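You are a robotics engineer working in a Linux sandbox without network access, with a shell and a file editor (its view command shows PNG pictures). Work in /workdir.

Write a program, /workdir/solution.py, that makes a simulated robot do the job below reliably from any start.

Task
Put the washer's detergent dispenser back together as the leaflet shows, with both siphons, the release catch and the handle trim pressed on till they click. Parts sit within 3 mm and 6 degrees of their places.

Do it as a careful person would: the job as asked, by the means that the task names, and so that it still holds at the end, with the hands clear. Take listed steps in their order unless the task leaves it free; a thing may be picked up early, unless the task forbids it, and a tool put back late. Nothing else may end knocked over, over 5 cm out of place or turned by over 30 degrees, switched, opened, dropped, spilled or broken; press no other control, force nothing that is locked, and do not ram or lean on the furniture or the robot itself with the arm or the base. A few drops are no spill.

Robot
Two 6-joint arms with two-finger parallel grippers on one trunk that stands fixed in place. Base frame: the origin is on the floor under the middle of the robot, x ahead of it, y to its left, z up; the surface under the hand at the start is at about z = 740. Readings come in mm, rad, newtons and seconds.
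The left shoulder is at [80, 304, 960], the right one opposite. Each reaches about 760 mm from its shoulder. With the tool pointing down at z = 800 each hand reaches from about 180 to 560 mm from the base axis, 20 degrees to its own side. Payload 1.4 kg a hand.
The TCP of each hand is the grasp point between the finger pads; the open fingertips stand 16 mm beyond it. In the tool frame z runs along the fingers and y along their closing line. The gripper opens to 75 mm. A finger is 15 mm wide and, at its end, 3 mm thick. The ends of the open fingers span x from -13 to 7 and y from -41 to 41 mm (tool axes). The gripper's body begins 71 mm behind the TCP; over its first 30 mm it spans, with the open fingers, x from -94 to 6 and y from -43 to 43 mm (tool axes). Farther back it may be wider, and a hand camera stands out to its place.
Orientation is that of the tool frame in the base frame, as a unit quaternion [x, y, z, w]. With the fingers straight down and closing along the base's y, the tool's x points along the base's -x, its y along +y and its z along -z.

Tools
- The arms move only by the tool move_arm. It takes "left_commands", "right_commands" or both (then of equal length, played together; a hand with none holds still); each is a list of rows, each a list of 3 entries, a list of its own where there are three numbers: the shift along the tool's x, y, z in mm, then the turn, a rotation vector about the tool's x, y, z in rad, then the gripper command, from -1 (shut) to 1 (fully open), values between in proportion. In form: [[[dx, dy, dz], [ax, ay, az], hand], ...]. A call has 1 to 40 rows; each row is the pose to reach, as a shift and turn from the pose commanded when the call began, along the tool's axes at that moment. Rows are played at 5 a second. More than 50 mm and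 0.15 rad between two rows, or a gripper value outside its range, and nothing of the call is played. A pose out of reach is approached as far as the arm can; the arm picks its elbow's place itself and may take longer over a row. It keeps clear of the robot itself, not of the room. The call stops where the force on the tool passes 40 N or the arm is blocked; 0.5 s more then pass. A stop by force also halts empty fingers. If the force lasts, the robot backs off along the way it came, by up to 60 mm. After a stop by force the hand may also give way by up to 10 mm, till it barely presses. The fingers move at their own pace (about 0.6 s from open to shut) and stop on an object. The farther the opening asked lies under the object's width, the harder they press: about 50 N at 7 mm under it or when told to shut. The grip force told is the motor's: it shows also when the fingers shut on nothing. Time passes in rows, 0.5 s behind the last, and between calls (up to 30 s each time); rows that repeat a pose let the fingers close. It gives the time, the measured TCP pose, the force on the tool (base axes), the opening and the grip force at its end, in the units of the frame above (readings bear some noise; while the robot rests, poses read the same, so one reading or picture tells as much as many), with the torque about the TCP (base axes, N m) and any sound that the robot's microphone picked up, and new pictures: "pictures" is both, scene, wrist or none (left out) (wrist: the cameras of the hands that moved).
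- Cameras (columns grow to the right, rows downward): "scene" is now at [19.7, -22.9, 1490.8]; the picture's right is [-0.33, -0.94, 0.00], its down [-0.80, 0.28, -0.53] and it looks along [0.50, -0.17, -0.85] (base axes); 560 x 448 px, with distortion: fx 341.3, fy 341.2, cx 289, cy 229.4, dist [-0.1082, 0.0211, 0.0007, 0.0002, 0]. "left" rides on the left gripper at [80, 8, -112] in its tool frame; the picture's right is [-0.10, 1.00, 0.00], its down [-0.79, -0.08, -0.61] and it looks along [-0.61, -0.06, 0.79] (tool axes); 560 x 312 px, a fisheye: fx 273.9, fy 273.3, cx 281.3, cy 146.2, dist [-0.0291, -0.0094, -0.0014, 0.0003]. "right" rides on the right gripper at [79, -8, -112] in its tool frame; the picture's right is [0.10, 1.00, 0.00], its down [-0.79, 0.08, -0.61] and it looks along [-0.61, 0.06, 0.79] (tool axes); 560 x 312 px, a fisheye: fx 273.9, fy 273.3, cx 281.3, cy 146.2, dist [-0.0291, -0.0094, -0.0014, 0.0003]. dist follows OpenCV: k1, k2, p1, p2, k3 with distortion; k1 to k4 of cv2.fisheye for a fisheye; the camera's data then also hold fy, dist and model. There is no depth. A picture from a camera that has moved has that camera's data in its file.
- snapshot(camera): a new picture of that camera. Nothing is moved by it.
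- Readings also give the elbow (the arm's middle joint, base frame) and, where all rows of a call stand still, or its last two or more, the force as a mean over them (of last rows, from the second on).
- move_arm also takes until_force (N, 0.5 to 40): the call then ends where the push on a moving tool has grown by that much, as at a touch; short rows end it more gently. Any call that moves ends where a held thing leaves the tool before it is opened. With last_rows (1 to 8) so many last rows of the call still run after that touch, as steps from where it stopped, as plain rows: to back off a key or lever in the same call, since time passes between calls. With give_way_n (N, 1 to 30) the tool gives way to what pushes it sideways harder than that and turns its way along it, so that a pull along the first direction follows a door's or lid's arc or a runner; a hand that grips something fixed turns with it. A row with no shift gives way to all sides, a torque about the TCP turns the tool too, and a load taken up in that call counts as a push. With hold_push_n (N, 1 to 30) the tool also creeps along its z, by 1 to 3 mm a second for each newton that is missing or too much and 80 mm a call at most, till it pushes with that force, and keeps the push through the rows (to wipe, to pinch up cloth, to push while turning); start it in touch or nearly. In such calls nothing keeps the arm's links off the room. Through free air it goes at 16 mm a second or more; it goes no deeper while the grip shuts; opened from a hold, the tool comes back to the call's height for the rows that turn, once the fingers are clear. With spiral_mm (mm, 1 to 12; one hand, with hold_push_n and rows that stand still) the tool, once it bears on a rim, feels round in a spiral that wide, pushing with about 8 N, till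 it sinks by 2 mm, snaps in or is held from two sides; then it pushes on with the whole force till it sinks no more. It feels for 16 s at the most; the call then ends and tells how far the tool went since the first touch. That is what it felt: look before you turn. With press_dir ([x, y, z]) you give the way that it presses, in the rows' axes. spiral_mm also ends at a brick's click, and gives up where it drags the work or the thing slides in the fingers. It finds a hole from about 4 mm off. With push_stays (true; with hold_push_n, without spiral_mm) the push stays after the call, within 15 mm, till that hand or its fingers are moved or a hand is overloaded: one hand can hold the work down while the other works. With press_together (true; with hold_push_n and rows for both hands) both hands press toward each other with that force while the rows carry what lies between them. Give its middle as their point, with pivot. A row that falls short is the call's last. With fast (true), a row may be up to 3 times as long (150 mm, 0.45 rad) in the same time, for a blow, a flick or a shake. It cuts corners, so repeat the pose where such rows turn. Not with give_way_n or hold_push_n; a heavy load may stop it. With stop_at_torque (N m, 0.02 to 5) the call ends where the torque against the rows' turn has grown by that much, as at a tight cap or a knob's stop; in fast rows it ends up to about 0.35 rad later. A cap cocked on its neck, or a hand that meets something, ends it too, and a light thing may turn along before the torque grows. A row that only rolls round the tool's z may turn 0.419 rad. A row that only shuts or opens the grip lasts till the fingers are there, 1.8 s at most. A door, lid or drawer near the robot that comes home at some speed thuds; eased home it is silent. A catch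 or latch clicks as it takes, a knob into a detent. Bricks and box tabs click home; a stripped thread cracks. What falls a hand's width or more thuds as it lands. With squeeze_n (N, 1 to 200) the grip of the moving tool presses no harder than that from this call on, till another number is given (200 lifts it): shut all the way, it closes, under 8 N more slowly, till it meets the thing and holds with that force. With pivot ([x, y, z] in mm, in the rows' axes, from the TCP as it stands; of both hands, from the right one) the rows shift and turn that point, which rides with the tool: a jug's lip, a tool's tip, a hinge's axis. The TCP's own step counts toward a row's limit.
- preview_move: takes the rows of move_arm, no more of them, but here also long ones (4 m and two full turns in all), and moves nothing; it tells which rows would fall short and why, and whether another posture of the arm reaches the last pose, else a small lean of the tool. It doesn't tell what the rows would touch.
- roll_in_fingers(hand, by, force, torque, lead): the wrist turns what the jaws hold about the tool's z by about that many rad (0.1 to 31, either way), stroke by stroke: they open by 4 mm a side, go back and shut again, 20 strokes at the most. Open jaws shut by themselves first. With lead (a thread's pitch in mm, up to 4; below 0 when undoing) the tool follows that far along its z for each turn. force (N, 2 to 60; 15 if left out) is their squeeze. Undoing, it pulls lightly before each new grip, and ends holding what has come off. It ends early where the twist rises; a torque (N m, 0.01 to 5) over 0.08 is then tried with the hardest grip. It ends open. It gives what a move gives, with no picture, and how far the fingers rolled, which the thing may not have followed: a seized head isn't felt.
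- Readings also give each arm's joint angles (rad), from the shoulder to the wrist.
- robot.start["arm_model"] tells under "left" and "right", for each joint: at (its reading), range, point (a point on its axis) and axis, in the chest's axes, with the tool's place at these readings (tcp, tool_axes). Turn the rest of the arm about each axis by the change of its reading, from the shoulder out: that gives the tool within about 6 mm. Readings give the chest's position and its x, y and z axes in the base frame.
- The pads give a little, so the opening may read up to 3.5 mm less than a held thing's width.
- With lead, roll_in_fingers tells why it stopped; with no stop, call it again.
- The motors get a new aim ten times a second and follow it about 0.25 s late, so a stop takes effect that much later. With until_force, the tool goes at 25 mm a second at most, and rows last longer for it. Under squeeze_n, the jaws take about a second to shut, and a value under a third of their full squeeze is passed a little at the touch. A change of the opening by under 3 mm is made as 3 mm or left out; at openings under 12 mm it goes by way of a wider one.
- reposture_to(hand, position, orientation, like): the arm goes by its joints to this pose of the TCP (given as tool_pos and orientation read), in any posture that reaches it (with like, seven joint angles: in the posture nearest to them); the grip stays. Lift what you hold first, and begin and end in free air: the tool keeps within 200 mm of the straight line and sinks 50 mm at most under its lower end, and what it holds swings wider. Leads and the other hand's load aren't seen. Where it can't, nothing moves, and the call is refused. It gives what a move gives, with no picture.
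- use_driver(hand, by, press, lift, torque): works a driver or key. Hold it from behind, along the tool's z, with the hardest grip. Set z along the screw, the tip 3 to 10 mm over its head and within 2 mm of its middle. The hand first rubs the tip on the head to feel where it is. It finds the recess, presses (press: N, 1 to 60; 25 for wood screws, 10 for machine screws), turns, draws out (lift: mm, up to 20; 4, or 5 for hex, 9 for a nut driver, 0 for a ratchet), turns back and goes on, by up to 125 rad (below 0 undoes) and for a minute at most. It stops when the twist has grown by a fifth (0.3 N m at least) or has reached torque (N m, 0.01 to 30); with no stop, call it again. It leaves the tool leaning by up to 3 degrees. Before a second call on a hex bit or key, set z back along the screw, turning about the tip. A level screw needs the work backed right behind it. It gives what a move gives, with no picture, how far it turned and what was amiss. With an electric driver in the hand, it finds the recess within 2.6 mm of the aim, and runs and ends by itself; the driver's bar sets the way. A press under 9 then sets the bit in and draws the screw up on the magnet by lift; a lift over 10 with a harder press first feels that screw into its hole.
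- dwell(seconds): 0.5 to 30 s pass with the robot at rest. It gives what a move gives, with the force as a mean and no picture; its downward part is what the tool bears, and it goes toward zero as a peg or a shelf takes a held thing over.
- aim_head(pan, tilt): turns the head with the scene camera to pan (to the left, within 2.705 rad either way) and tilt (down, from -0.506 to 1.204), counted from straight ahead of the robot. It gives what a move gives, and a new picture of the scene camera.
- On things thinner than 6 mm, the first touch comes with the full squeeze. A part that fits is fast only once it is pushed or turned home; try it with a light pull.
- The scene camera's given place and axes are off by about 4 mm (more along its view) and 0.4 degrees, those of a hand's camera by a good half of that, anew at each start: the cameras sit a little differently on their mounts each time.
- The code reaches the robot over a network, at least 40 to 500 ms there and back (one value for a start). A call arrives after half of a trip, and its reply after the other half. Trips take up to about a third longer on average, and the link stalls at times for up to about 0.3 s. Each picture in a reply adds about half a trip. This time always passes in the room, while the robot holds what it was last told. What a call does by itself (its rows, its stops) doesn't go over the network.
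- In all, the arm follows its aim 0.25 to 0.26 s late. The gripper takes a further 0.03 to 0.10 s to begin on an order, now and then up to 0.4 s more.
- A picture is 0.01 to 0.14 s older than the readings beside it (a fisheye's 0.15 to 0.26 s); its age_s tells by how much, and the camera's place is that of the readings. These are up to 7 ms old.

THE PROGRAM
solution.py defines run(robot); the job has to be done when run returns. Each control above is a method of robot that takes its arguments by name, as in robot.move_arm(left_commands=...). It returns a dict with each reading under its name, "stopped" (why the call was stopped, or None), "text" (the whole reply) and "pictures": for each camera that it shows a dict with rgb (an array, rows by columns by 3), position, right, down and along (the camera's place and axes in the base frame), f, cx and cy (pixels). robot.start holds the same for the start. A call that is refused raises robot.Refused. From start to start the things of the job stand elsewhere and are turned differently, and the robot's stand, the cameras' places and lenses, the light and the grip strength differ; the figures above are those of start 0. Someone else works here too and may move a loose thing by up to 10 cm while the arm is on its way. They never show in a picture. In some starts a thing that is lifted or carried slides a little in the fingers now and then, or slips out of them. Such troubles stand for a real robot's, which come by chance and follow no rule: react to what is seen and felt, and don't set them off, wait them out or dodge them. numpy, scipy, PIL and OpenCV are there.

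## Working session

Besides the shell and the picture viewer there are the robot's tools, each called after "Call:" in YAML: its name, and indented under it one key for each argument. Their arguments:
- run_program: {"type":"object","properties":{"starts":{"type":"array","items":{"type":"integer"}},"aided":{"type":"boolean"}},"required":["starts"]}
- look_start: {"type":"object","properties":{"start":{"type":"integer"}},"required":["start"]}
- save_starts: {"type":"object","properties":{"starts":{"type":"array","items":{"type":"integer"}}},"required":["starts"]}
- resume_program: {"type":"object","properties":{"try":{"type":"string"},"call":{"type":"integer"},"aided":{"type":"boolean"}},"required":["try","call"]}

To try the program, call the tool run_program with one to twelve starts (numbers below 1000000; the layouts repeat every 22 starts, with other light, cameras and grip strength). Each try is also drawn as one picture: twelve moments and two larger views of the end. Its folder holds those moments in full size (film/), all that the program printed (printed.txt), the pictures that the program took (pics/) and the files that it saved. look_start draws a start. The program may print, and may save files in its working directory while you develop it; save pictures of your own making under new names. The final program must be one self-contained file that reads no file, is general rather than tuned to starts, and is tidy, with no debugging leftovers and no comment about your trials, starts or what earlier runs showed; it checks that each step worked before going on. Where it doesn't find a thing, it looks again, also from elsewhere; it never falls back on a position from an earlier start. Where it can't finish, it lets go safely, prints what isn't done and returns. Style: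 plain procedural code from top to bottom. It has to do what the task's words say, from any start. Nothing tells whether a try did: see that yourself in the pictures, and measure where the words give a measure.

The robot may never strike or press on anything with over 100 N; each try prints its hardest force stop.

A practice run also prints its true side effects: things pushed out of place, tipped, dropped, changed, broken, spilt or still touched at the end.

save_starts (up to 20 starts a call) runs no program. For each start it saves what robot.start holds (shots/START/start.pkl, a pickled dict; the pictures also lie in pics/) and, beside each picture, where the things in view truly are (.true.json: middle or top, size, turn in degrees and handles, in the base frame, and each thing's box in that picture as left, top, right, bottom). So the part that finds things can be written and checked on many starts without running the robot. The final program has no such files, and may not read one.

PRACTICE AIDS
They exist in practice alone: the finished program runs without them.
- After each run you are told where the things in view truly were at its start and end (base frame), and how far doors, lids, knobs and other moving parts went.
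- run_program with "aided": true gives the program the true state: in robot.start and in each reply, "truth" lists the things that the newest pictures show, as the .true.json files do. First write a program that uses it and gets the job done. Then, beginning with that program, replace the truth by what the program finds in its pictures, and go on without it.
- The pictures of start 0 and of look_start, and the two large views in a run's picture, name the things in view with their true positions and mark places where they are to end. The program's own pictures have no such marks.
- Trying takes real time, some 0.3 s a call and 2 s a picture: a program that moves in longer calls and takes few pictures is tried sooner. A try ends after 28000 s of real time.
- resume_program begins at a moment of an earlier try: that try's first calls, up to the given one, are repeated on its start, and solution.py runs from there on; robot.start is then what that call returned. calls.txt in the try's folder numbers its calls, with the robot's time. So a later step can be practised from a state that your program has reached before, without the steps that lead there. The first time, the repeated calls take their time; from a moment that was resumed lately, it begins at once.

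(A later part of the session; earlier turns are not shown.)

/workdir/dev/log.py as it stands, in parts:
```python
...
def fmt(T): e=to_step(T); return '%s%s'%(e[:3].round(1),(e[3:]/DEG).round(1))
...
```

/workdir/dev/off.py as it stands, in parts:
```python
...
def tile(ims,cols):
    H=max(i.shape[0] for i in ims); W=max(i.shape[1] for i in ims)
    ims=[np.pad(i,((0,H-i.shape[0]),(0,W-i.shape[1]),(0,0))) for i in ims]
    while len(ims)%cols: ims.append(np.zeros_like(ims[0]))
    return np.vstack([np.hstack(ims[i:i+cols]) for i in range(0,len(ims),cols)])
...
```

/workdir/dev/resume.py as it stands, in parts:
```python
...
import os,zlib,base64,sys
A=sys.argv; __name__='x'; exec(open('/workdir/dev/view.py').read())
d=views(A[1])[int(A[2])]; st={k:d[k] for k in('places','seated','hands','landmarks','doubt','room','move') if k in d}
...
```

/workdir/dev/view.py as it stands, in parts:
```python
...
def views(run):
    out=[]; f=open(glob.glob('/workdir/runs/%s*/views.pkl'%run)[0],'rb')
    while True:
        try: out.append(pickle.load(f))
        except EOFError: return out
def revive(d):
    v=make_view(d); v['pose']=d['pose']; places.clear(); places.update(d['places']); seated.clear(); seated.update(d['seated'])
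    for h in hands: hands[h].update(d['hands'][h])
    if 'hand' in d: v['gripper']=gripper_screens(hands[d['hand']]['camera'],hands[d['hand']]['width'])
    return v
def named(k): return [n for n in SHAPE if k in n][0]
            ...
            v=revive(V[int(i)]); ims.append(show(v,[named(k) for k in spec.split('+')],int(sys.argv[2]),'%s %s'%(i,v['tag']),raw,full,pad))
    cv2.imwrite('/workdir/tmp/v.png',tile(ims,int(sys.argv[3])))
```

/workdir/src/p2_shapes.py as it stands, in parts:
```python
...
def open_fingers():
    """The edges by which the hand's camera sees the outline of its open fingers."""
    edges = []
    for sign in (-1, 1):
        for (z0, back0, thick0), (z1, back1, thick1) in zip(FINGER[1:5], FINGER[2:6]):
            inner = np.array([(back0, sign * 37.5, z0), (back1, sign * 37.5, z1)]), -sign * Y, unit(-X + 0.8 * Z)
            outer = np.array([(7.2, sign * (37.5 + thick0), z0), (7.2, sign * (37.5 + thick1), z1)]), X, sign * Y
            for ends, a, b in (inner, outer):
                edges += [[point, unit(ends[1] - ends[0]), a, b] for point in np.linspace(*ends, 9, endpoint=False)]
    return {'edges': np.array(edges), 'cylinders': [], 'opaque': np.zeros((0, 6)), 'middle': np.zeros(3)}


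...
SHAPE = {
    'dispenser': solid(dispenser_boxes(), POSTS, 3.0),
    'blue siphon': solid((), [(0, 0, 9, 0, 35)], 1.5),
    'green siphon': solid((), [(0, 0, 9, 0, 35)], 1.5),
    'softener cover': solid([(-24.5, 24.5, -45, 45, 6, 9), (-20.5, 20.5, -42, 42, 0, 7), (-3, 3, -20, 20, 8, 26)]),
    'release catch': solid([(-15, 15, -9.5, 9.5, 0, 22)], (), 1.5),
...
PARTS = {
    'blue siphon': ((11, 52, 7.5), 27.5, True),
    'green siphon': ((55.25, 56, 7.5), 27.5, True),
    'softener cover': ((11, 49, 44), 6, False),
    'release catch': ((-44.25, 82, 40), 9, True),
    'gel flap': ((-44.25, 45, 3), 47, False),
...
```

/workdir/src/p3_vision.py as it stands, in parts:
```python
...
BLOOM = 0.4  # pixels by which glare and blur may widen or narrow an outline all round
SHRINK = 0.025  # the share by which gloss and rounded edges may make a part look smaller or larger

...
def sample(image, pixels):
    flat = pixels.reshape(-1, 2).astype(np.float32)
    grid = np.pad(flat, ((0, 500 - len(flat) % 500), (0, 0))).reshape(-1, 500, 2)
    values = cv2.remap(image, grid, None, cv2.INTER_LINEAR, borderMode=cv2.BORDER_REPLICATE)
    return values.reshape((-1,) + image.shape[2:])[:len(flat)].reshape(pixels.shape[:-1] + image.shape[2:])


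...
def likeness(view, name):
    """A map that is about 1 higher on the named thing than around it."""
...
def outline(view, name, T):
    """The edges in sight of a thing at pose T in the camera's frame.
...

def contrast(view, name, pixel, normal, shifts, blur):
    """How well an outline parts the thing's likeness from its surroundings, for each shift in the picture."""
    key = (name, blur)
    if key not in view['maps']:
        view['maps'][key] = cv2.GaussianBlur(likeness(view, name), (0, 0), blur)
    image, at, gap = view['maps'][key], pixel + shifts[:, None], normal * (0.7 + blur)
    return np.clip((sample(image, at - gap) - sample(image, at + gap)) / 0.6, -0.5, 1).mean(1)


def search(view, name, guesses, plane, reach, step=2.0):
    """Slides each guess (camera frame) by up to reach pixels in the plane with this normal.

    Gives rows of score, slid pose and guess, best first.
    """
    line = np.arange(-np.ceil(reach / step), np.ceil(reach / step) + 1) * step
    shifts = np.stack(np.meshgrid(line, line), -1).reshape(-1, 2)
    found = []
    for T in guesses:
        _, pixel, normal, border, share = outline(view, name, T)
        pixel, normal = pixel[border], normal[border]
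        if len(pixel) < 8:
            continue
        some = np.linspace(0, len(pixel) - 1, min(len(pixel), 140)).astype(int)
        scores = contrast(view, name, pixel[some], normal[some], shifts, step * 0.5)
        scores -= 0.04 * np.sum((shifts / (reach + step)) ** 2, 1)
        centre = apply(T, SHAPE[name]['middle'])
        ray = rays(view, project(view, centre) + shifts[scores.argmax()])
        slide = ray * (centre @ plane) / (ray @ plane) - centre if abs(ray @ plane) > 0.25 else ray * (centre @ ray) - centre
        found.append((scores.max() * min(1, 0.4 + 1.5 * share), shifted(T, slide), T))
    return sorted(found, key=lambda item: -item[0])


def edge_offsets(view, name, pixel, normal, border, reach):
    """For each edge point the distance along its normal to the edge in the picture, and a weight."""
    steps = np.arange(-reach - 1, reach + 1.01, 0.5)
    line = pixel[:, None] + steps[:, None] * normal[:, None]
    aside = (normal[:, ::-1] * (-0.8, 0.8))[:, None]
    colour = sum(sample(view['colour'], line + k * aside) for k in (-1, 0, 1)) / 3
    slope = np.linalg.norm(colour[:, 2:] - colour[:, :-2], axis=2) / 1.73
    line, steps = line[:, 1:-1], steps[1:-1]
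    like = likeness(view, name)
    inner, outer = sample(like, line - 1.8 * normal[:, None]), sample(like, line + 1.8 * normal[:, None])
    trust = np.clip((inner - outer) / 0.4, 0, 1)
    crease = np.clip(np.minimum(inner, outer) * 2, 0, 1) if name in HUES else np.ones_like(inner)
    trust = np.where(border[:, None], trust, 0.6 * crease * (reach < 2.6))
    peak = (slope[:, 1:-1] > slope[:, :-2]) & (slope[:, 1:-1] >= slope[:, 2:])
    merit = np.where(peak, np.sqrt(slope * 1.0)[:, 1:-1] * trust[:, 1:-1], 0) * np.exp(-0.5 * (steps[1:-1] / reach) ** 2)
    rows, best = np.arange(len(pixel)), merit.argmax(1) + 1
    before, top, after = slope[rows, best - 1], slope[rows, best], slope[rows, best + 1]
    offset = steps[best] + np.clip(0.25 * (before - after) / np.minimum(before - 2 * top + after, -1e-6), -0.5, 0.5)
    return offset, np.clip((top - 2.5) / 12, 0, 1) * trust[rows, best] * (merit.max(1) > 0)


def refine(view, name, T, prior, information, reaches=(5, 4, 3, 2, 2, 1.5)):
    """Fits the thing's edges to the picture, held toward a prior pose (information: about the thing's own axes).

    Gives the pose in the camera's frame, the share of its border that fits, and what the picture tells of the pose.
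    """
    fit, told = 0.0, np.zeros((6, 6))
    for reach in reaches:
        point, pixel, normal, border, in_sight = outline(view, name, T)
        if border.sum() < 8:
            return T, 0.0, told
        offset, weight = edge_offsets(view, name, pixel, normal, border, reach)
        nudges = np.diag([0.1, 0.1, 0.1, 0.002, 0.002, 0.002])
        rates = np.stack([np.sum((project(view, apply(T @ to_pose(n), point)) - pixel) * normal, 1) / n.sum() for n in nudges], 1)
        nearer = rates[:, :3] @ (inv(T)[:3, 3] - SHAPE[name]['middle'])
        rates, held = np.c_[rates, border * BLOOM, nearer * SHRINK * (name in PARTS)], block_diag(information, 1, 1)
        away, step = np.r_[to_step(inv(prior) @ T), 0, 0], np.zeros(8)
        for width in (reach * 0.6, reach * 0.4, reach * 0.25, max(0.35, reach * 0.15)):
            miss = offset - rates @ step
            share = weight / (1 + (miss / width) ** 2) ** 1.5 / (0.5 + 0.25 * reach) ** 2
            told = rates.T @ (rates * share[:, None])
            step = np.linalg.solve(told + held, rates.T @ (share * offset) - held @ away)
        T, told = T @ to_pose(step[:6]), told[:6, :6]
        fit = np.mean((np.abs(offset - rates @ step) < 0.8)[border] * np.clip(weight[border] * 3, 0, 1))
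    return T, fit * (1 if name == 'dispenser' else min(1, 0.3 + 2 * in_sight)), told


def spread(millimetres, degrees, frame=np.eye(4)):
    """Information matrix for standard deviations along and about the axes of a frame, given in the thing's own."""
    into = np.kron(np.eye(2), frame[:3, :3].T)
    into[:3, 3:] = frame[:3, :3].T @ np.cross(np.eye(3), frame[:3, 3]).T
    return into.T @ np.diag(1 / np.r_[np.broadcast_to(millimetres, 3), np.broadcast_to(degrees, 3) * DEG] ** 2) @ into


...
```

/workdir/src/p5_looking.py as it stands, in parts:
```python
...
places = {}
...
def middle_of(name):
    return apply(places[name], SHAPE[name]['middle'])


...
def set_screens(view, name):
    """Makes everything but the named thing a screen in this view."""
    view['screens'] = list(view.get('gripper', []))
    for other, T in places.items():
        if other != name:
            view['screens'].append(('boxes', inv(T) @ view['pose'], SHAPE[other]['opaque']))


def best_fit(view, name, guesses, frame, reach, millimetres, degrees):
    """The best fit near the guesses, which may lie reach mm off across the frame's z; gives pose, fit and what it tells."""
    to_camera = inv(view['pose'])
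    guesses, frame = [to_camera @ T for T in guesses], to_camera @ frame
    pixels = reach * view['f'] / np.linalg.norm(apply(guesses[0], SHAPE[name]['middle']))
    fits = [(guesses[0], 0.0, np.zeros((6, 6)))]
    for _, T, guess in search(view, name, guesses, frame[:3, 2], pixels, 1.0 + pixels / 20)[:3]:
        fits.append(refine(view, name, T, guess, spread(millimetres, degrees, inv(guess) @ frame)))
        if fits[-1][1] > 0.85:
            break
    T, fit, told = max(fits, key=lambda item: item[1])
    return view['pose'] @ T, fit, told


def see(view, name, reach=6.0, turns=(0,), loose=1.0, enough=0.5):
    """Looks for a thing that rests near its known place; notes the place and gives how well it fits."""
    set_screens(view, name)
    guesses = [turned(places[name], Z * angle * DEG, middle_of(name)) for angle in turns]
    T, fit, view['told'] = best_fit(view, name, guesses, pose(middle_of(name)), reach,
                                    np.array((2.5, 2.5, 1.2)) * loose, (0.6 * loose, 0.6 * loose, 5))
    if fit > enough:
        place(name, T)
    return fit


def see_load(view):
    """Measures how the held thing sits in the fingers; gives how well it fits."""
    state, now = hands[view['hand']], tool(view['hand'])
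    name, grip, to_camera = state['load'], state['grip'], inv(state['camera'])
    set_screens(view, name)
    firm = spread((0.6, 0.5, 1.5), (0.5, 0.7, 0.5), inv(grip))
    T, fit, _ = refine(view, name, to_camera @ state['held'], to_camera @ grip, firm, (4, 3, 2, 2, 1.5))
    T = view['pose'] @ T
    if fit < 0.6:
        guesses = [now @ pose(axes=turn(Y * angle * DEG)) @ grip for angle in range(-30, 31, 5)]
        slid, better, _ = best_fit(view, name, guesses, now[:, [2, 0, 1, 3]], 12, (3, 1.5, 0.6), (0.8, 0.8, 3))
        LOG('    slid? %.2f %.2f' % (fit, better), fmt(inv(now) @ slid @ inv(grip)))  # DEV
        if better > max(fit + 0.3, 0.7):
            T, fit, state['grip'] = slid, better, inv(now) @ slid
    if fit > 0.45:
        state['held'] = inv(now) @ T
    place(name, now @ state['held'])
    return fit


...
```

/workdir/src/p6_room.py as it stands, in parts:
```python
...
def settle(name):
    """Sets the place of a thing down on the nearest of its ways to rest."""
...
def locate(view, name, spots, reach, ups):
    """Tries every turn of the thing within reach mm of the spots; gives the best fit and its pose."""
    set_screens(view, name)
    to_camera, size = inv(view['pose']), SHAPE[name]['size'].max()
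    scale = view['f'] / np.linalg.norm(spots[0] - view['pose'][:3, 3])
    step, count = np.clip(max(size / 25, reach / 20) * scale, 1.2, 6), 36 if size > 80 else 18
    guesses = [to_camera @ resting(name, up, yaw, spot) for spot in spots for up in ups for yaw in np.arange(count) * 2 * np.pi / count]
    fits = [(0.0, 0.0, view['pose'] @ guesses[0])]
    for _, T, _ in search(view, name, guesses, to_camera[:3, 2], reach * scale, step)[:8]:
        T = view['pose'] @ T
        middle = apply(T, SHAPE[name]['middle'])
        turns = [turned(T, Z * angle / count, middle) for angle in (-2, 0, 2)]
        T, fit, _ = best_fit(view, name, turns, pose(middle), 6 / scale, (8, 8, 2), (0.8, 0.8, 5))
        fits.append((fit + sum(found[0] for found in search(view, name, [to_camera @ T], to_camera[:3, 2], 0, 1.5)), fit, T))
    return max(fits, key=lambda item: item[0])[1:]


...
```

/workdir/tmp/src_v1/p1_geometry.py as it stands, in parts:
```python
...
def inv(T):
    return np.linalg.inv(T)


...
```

```bash
cd /workdir; cat > tmp/t6.py <<'E'
import sys; A=sys.argv; __name__='x'; exec(open('/workdir/dev/view.py').read())
V=views(A[1]); n=named(A[2]); ims=[]
def matched(v,n,size=560,pad=14):
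    set_screens(v,n); T=inv(v['pose'])@places[n]
    point,px,nr,b,_=outline(v,n,T); off,w=edge_offsets(v,n,px,nr,b,1.5)
    lo=np.clip(px.min(0)-pad,0,None).astype(int); hi=(px.max(0)+pad).astype(int); sc=min(size/(hi-lo).max(),8)
    im=(255*(v['rgb'][lo[1]:hi[1],lo[0]:hi[0],::-1]/255.)**.65).astype(np.uint8); im=cv2.resize(im,None,fx=sc,fy=sc,interpolation=cv2.INTER_CUBIC)
    for p,k,o,ww in zip(((px-lo+.5)*sc-.5).round().astype(int),b,off,w):
        cv2.circle(im,tuple(map(int,p)),1,((0,255,0) if abs(o)<.8 and ww>.25 else (0,0,255)) if k else (255,255,0),-1)
    return im[::-1,::-1].copy()
if A[3]!='-':
  anchor=revive(V[int(A[3])]) and None; settle(n); anchor=places[n]
  for i in map(int,A[4].split(',')):
    v=revive(V[i]); places[n]=anchor
    fit=see(v,n,12,(-3,0,3),1,0.0); tr=[t for t in V[i]['truth'] if t['name']==n][0]
    print(i,'%.2f'%fit,middle_of(n)-tr['centre'],fmt(inv(anchor)@places[n])); ims.append(matched(v,n))
  cv2.imwrite('tmp/v.png',tile(ims,4))
E
sed -i "s/    for h in hands: hands\[h\].update(d\['hands'\]\[h\])\n    if 'hand'/XX/" dev/view.py; python tmp/t6.py 018 panel 136 137,138,139,141;  python tmp/t6.py 018 panel 145 146,147,148,150 >tmp/o.txt; cp tmp/v.png tmp/v2.png; python tmp/t6.py 018 panel 136 137,138,139,141 >/dev/null; cat tmp/o.txt; python -c "
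import cv2,numpy as np
a,b=cv2.imread('tmp/v.png'),cv2.imread('tmp/v2.png'); W=max(a.shape[1],b.shape[1])
cv2.imwrite('tmp/v.png',np.vstack([np.pad(i,((0,0),(0,W-i.shape[1]),(0,0))) for i in (a,b)]))"
```

```text
137 0.37 [ 0.5   1.28 -1.33] [-3.2 -0.  -1.8][-0.2 -0.3  0.1]
138 0.32 [-2.78 -3.    0.33] [-1.  -4.4 -0.2][ 0.  -0.1 -4.5]
139 0.35 [ 3.22 -2.26  1.68] [1.  1.2 1.2][-0.3 -0.2  0.5]
141 0.33 [ 0.15 -2.89  1.22] [ 0.3 -1.9  0.8][-0.4 -0.1 -1.1]
146 0.83 [-2.02  1.25  0.66] [-0.2 -2.4  0.2][-0.3  0.2  0.5]
147 0.79 [-1.96  1.33  0.72] [-0.4 -2.4  0.3][-0.3  0.3  0.6]
148 0.80 [-1.31  0.58  0.6 ] [ 0.2 -1.6  0.1][-0.1  0.6  0.3]
150 0.70 [-0.65  0.27  0.58] [ 0.6 -0.9  0.1][-0.1  0.4  0.2]
```

View /workdir/tmp/v.png

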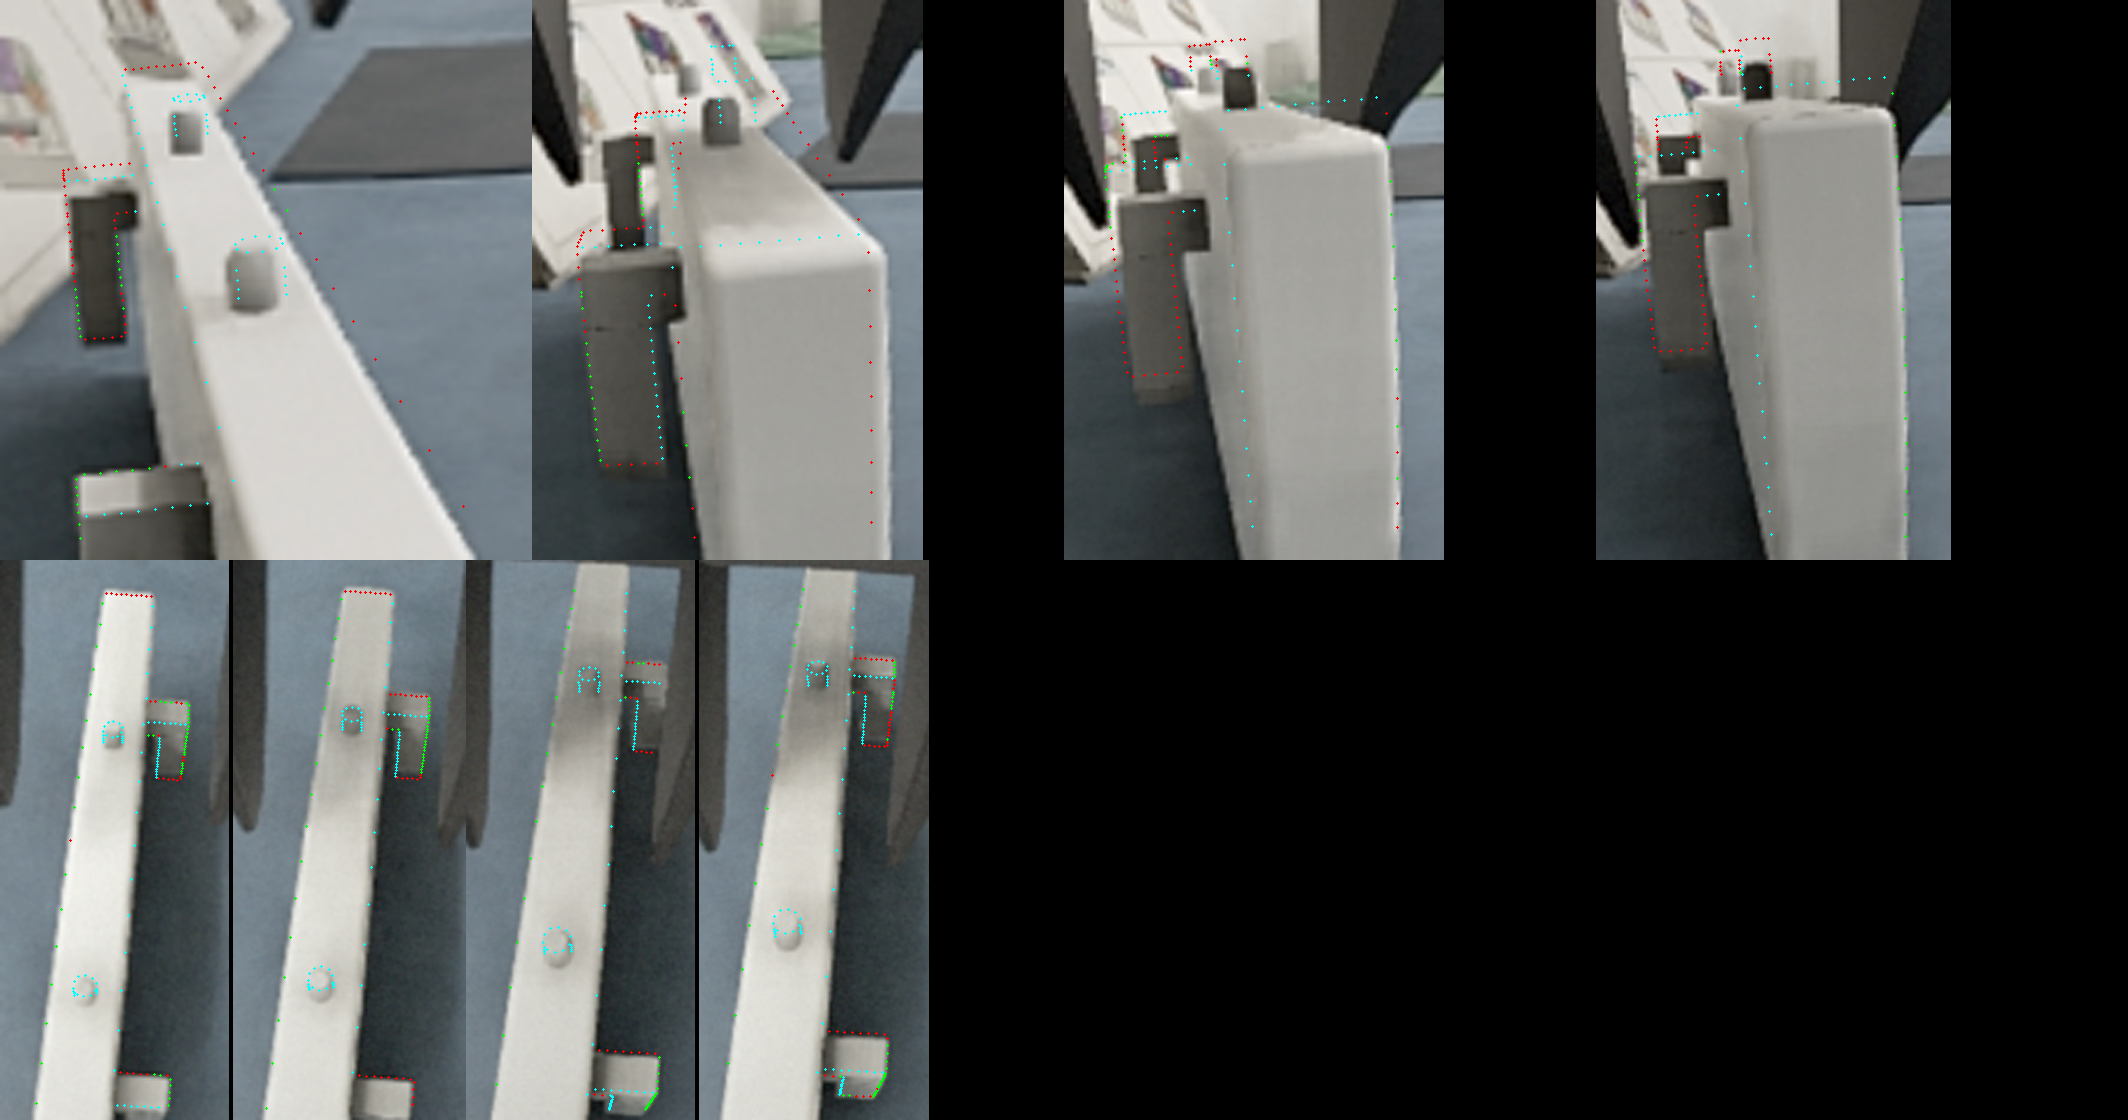

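```bash
cd /workdir; python - <<'E'
p='src/p3_vision.py'; s=open(p).read()
s=s.replace("SHRINK = 0.025  # the share by which gloss and rounded edges may make a part look smaller or larger","SHRINK = 0.6  # mm by which gloss and rounded edges may make a thing look smaller or larger")
s=s.replace("nearer * SHRINK * (name in PARTS)]","nearer * SHRINK / np.median(SHAPE[name]['size'])]")
s=s.replace('''def search(view, name, guesses, plane, reach, step=2.0):
    """Slides each guess (camera frame) by up to reach pixels in the plane with this normal.
''','''def search(view, name, guesses, stiffness, reach, step=2.0):
    """Slides each guess (camera frame) by up to reach pixels, on the way that a stiffness matrix makes easiest.
''')
s=s.replace("""        slide = ray * (centre @ plane) / (ray @ plane) - centre if abs(ray @ plane) > 0.25 else ray * (centre @ ray) - centre
""","""        slide = ray * (ray @ stiffness @ centre) / (ray @ stiffness @ ray) - centre
""")
open(p,'w').write(s)
p='src/p2_shapes.py'; s=open(p).read()
s=s.replace("'opaque': np.zeros((0, 6)), 'middle': np.zeros(3)}","'opaque': np.zeros((0, 6)), 'middle': np.zeros(3), 'size': 1e3}")
open(p,'w').write(s)
p='src/p5_looking.py'; s=open(p).read()
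s=s.replace('''"""The best fit near the guesses, which may lie reach mm off across the frame's z; gives pose, fit and what it tells."""''','''"""The best fit within reach mm of guesses that are sure to so many mm and degrees in a frame.

    Gives the pose, how well it fits and what the picture tells of it.
    """''')
s=s.replace("search(view, name, guesses, frame[:3, 2], pixels, 1.0 + pixels / 20)","search(view, name, guesses, spread(millimetres, 1, frame)[:3, :3], pixels, 1.0 + pixels / 20)")
s=s.replace("best_fit(view, name, guesses, now[:, [2, 0, 1, 3]], 12, (3, 1.5, 0.6), (0.8, 0.8, 3))","best_fit(view, name, guesses, now, 12, (1.5, 0.6, 3), (0.8, 3, 0.8))")
s=s.replace("np.array((2.5, 2.5, 1.2)) * loose","np.array((2.5, 2.5, 1.5)) * loose")
open(p,'w').write(s)
p='src/p6_room.py'; s=open(p).read()
s=s.replace("search(view, name, guesses, to_camera[:3, 2], reach * scale, step)","search(view, name, guesses, level, reach * scale, step)")
s=s.replace("search(view, name, [to_camera @ T], to_camera[:3, 2], 0, 1.5)","search(view, name, [to_camera @ T], level, 0, 1.5)")
s=s.replace("    fits = [(0.0, 0.0, view['pose'] @ guesses[0])]","    fits, level = [(0.0, 0.0, view['pose'] @ guesses[0])], spread((30, 30, 2), 1, to_camera)[:3, :3]")
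open(p,'w').write(s)
E
python tmp/t6.py 018 panel 136 137,138,139,141; python tmp/t6.py 018 panel 145 146,147,148,150;  python tmp/t6.py 018 blue 7 8,9,10; python tmp/t6.py 018 green 41 42,43,44,45,46;  python tmp/t6.py 018 green 50 51,52,53,54,55; python tmp/t6.py 018 catch 94 95,96,97; python tmp/t6.py 018 flap 108 109,110,111,112,113; python tmp/t6.py 018 green 62 63,64,65,66;python tmp/t6.py 018 panel 136 137,138,139,141 >/dev/null
```

```text
137 0.42 [ 1.93 -1.49 -3.17] [-0.2  0.4 -3.7][-0.1 -0.3  0.1]
138 0.38 [-3.65 -1.05 -2.02] [-3.2 -4.6 -2.5][-0.   0.1 -4.4]
139 0.35 [ 3.09 -1.83  1.9 ] [0.6 1.2 1.4][-0.4 -0.2  0.5]
141 0.33 [ 0.04 -2.63  1.45] [ 0.1 -2.   1. ][-0.4 -0.2 -1.1]
146 0.88 [-2.04  0.93  1.45] [-0.  -2.4  1. ][-0.3  0.4  0.5]
147 0.83 [-1.98  0.97  1.62] [-0.2 -2.4  1.2][-0.3  0.6  0.5]
148 0.87 [-1.31  0.04  1.34] [ 0.6 -1.7  0.9][-0.2  0.7  0.3]
150 0.79 [-0.65 -0.35  1.28] [ 0.9 -0.9  0.8][-0.1  0.8  0.2]
8 0.92 [0.52 0.   0.65] [0.6 0.5 1.5][-0.   0.1 -0. ]
9 0.54 [0.24 1.42 0.78] [ 0.8 -0.8  1.8][ 0.4 -0.1 -0. ]
10 0.39 [0.1  0.45 1.18] [ 1.2 -1.6  1.4][-5.1 -0.   0. ]
42 0.97 [ 5.2  -4.39  1.1 ] [1.1 1.3 3.1][ 0.6  0.  -0. ]
43 0.90 [ 5.62 -4.86  1.58] [1.5 1.8 3.5][0.5 0.1 0. ]
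44 0.78 [ 3.8  -4.36  0.62] [0.7 1.6 1.7][ 1.9 -0.1 -0. ]
45 0.77 [ 4.48 -5.02  0.79] [0.9 2.1 2.3][ 1.4 -0.3 -0. ]
46 0.69 [ 4.51 -5.51  1.08] [1.2 2.6 2.3][ 1.4 -0.3 -0. ]
51 0.72 [-2.35  3.48 -1.46] [-1.5 -1.1 -1.6][-1.2 -0.   0. ]
52 0.78 [-2.69  2.98 -2.18] [-2.2 -0.9 -1.1][-1.8 -0.  -0. ]
53 0.67 [-3.76  2.09 -2.65] [-2.6 -0.4 -0.2][-3.6 -0.   0. ]
54 0.62 [-2.6   2.13 -2.65] [-2.7 -0.4 -0.3][ 0.2  0.  -0. ]
55 0.88 [-2.92  2.08 -2.94] [-2.9 -0.3 -0.2][-0.5 -0.   0. ]
95 1.00 [ 1.2  -2.42  0.1 ] [1.8 0.3 0.1][ 0.2 -0.   0.3]
96 0.93 [ 1.26 -1.89  0.11] [2.  0.8 0.1][ 0.  0. -0.]
97 0.98 [ 1.57 -2.33  0.23] [2.2 0.3 0.2][ 0.1 -0.  -0.2]
109 0.69 [ 1.95 -1.01 -0.44] [0.2 2.1 0.1][0.1 0.  0.8]
110 0.83 [0.79 2.41 0.46] [-3.3  1.1  1. ][-0.1 -0.1  1. ]
111 0.95 [0.6  3.03 0.24] [-4.   1.   0.7][-0.1  0.1  0.5]
112 0.92 [0.79 2.66 0.03] [-3.6  1.1  0.5][-0.1  0.   0.6]
113 0.95 [ 1.43  1.74 -0.43] [-2.7  1.6  0.1][-0.2  0.1  0.7]
63 0.70 [-1.4  -0.99  0.51] [1.5 0.4 0. ][-0.1 -0.1 -3. ]
64 0.80 [-0.77 -2.4   0.33] [ 2.4 -0.8 -0.2][ 0.1 -0.1 -0. ]
65 0.65 [-1.69 -4.04 -0.09] [ 1.8 -2.6 -0.6][0.1 0.1 3. ]
66 0.73 [-0.86 -2.42  0.38] [ 2.2 -0.8 -0.1][0.1 0.2 3. ]
```

View /workdir/tmp/v.png

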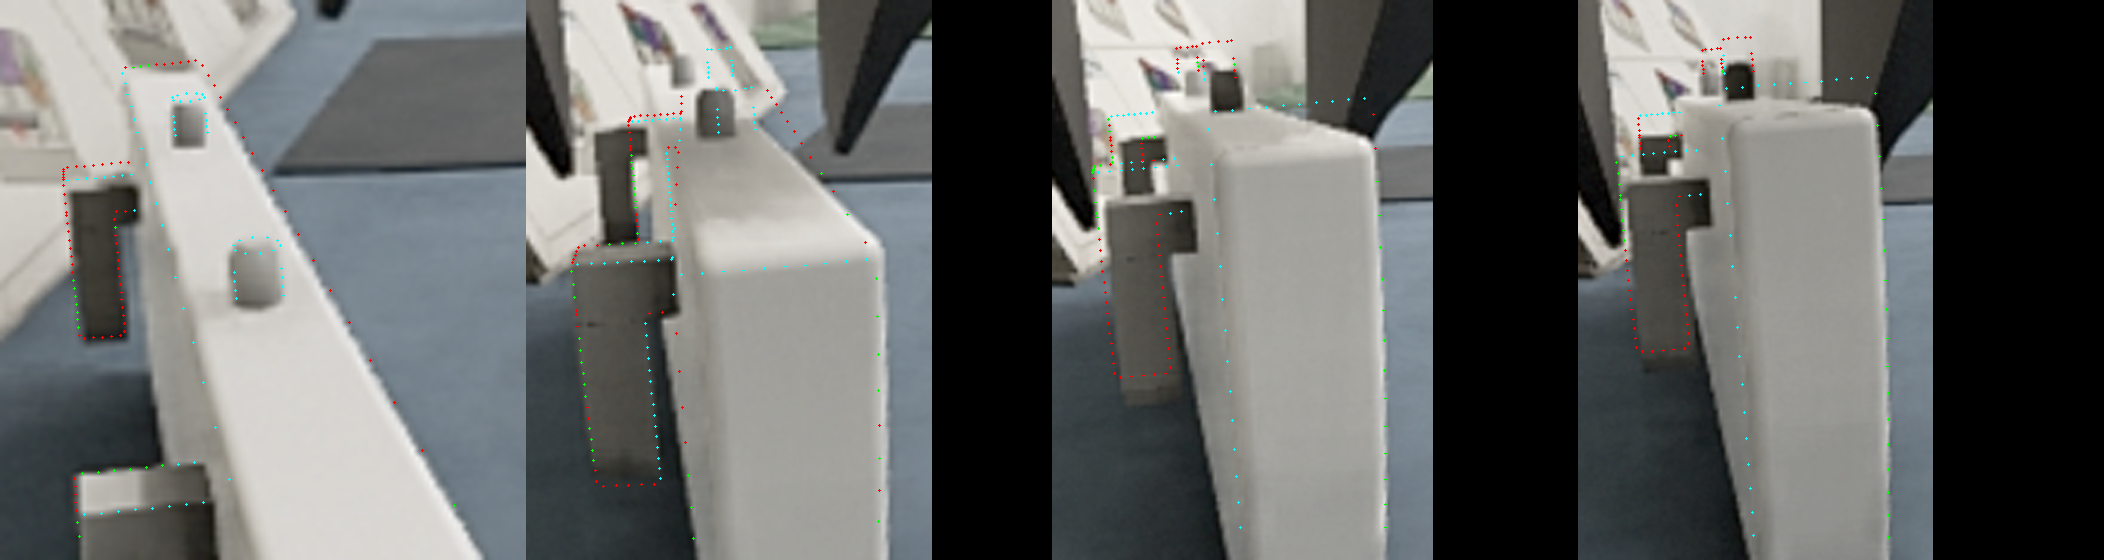

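```bash
cd /workdir; python - <<'E'
p='src/p3_vision.py'; s=open(p).read()
s=s.replace('''def contrast(view, name, pixel, normal, shifts, blur):
    """How well an outline parts the thing's likeness from its surroundings, for each shift in the picture."""
    key = (name, blur)
    if key not in view['maps']:
        view['maps'][key] = cv2.GaussianBlur(likeness(view, name), (0, 0), blur)
    image, at, gap = view['maps'][key], pixel + shifts[:, None], normal * (0.7 + blur)
    return np.clip((sample(image, at - gap) - sample(image, at + gap)) / 0.6, -0.5, 1).mean(1)
''','''def either_way(view, name):
    """Whether the thing may be lighter or darker than what is behind it, as the white panel is from close by."""
    return name == 'front panel' and view['model'] == 'fisheye'


def contrast(view, name, pixel, normal, shifts, blur):
    """How well an outline parts the thing's likeness from its surroundings, for each shift in the picture."""
    key = (name, blur)
    if key not in view['maps']:
        view['maps'][key] = cv2.GaussianBlur(likeness(view, name), (0, 0), blur)
    image, at, gap = view['maps'][key], pixel + shifts[:, None], normal * (0.7 + blur)
    drop = (sample(image, at - gap) - sample(image, at + gap)) / 0.6
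    return np.clip(np.maximum(drop, -1.5 * drop) if either_way(view, name) else drop, -0.5, 1).mean(1)
''')
s=s.replace("""        pixel, normal = pixel[border], normal[border]
""","""        pixel, normal = (pixel, normal) if either_way(view, name) else (pixel[border], normal[border])
""")
s=s.replace("""    peak = (slope""","""    trust = np.maximum(trust, 0.6 * either_way(view, name))
    peak = (slope""")
open(p,'w').write(s)
E
python tmp/t6.py 018 panel 145 146,147,148,150; python tmp/t6.py 018 panel 136 134,135,137,138,139,140,141
```

```text
146 0.85 [-2.03  0.91  1.46] [-0.  -2.4  1. ][-0.3  0.4  0.5]
147 0.83 [-1.92  0.88  1.69] [-0.1 -2.3  1.2][-0.3  0.5  0.6]
148 0.87 [-1.31  0.04  1.35] [ 0.6 -1.7  0.9][-0.2  0.7  0.3]
150 0.78 [-0.64 -0.35  1.28] [ 0.9 -0.9  0.8][-0.1  0.8  0.2]
134 0.57 [-0.82  2.2  -4.08] [-5.1 -1.  -4.5][-0.3  0.3 -0.9]
135 0.68 [ 0.41 -3.18 -2.  ] [ 0.9 -1.7 -2.5][-0.2 -0.5 -1. ]
137 0.84 [ 1.81 -1.6  -3.84] [-0.4  0.2 -4.3][-0.2  0.2 -0. ]
138 0.64 [ 1.89 -2.5  -2.26] [ 0.8 -0.1 -2.7][-0.2 -0.4 -0.3]
139 0.61 [ 1.68 -2.52 -2.3 ] [ 1.  -0.3 -2.8][-0.2 -0.8 -0.3]
140 0.55 [ 0.36 -2.16 -3.2 ] [-0.7 -1.4 -3.7][-0.3  0.5 -0.8]
141 0.51 [ 0.22 -2.51 -1.58] [ 0.2 -1.7 -2. ][-0.4 -0.4 -0.9]
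```

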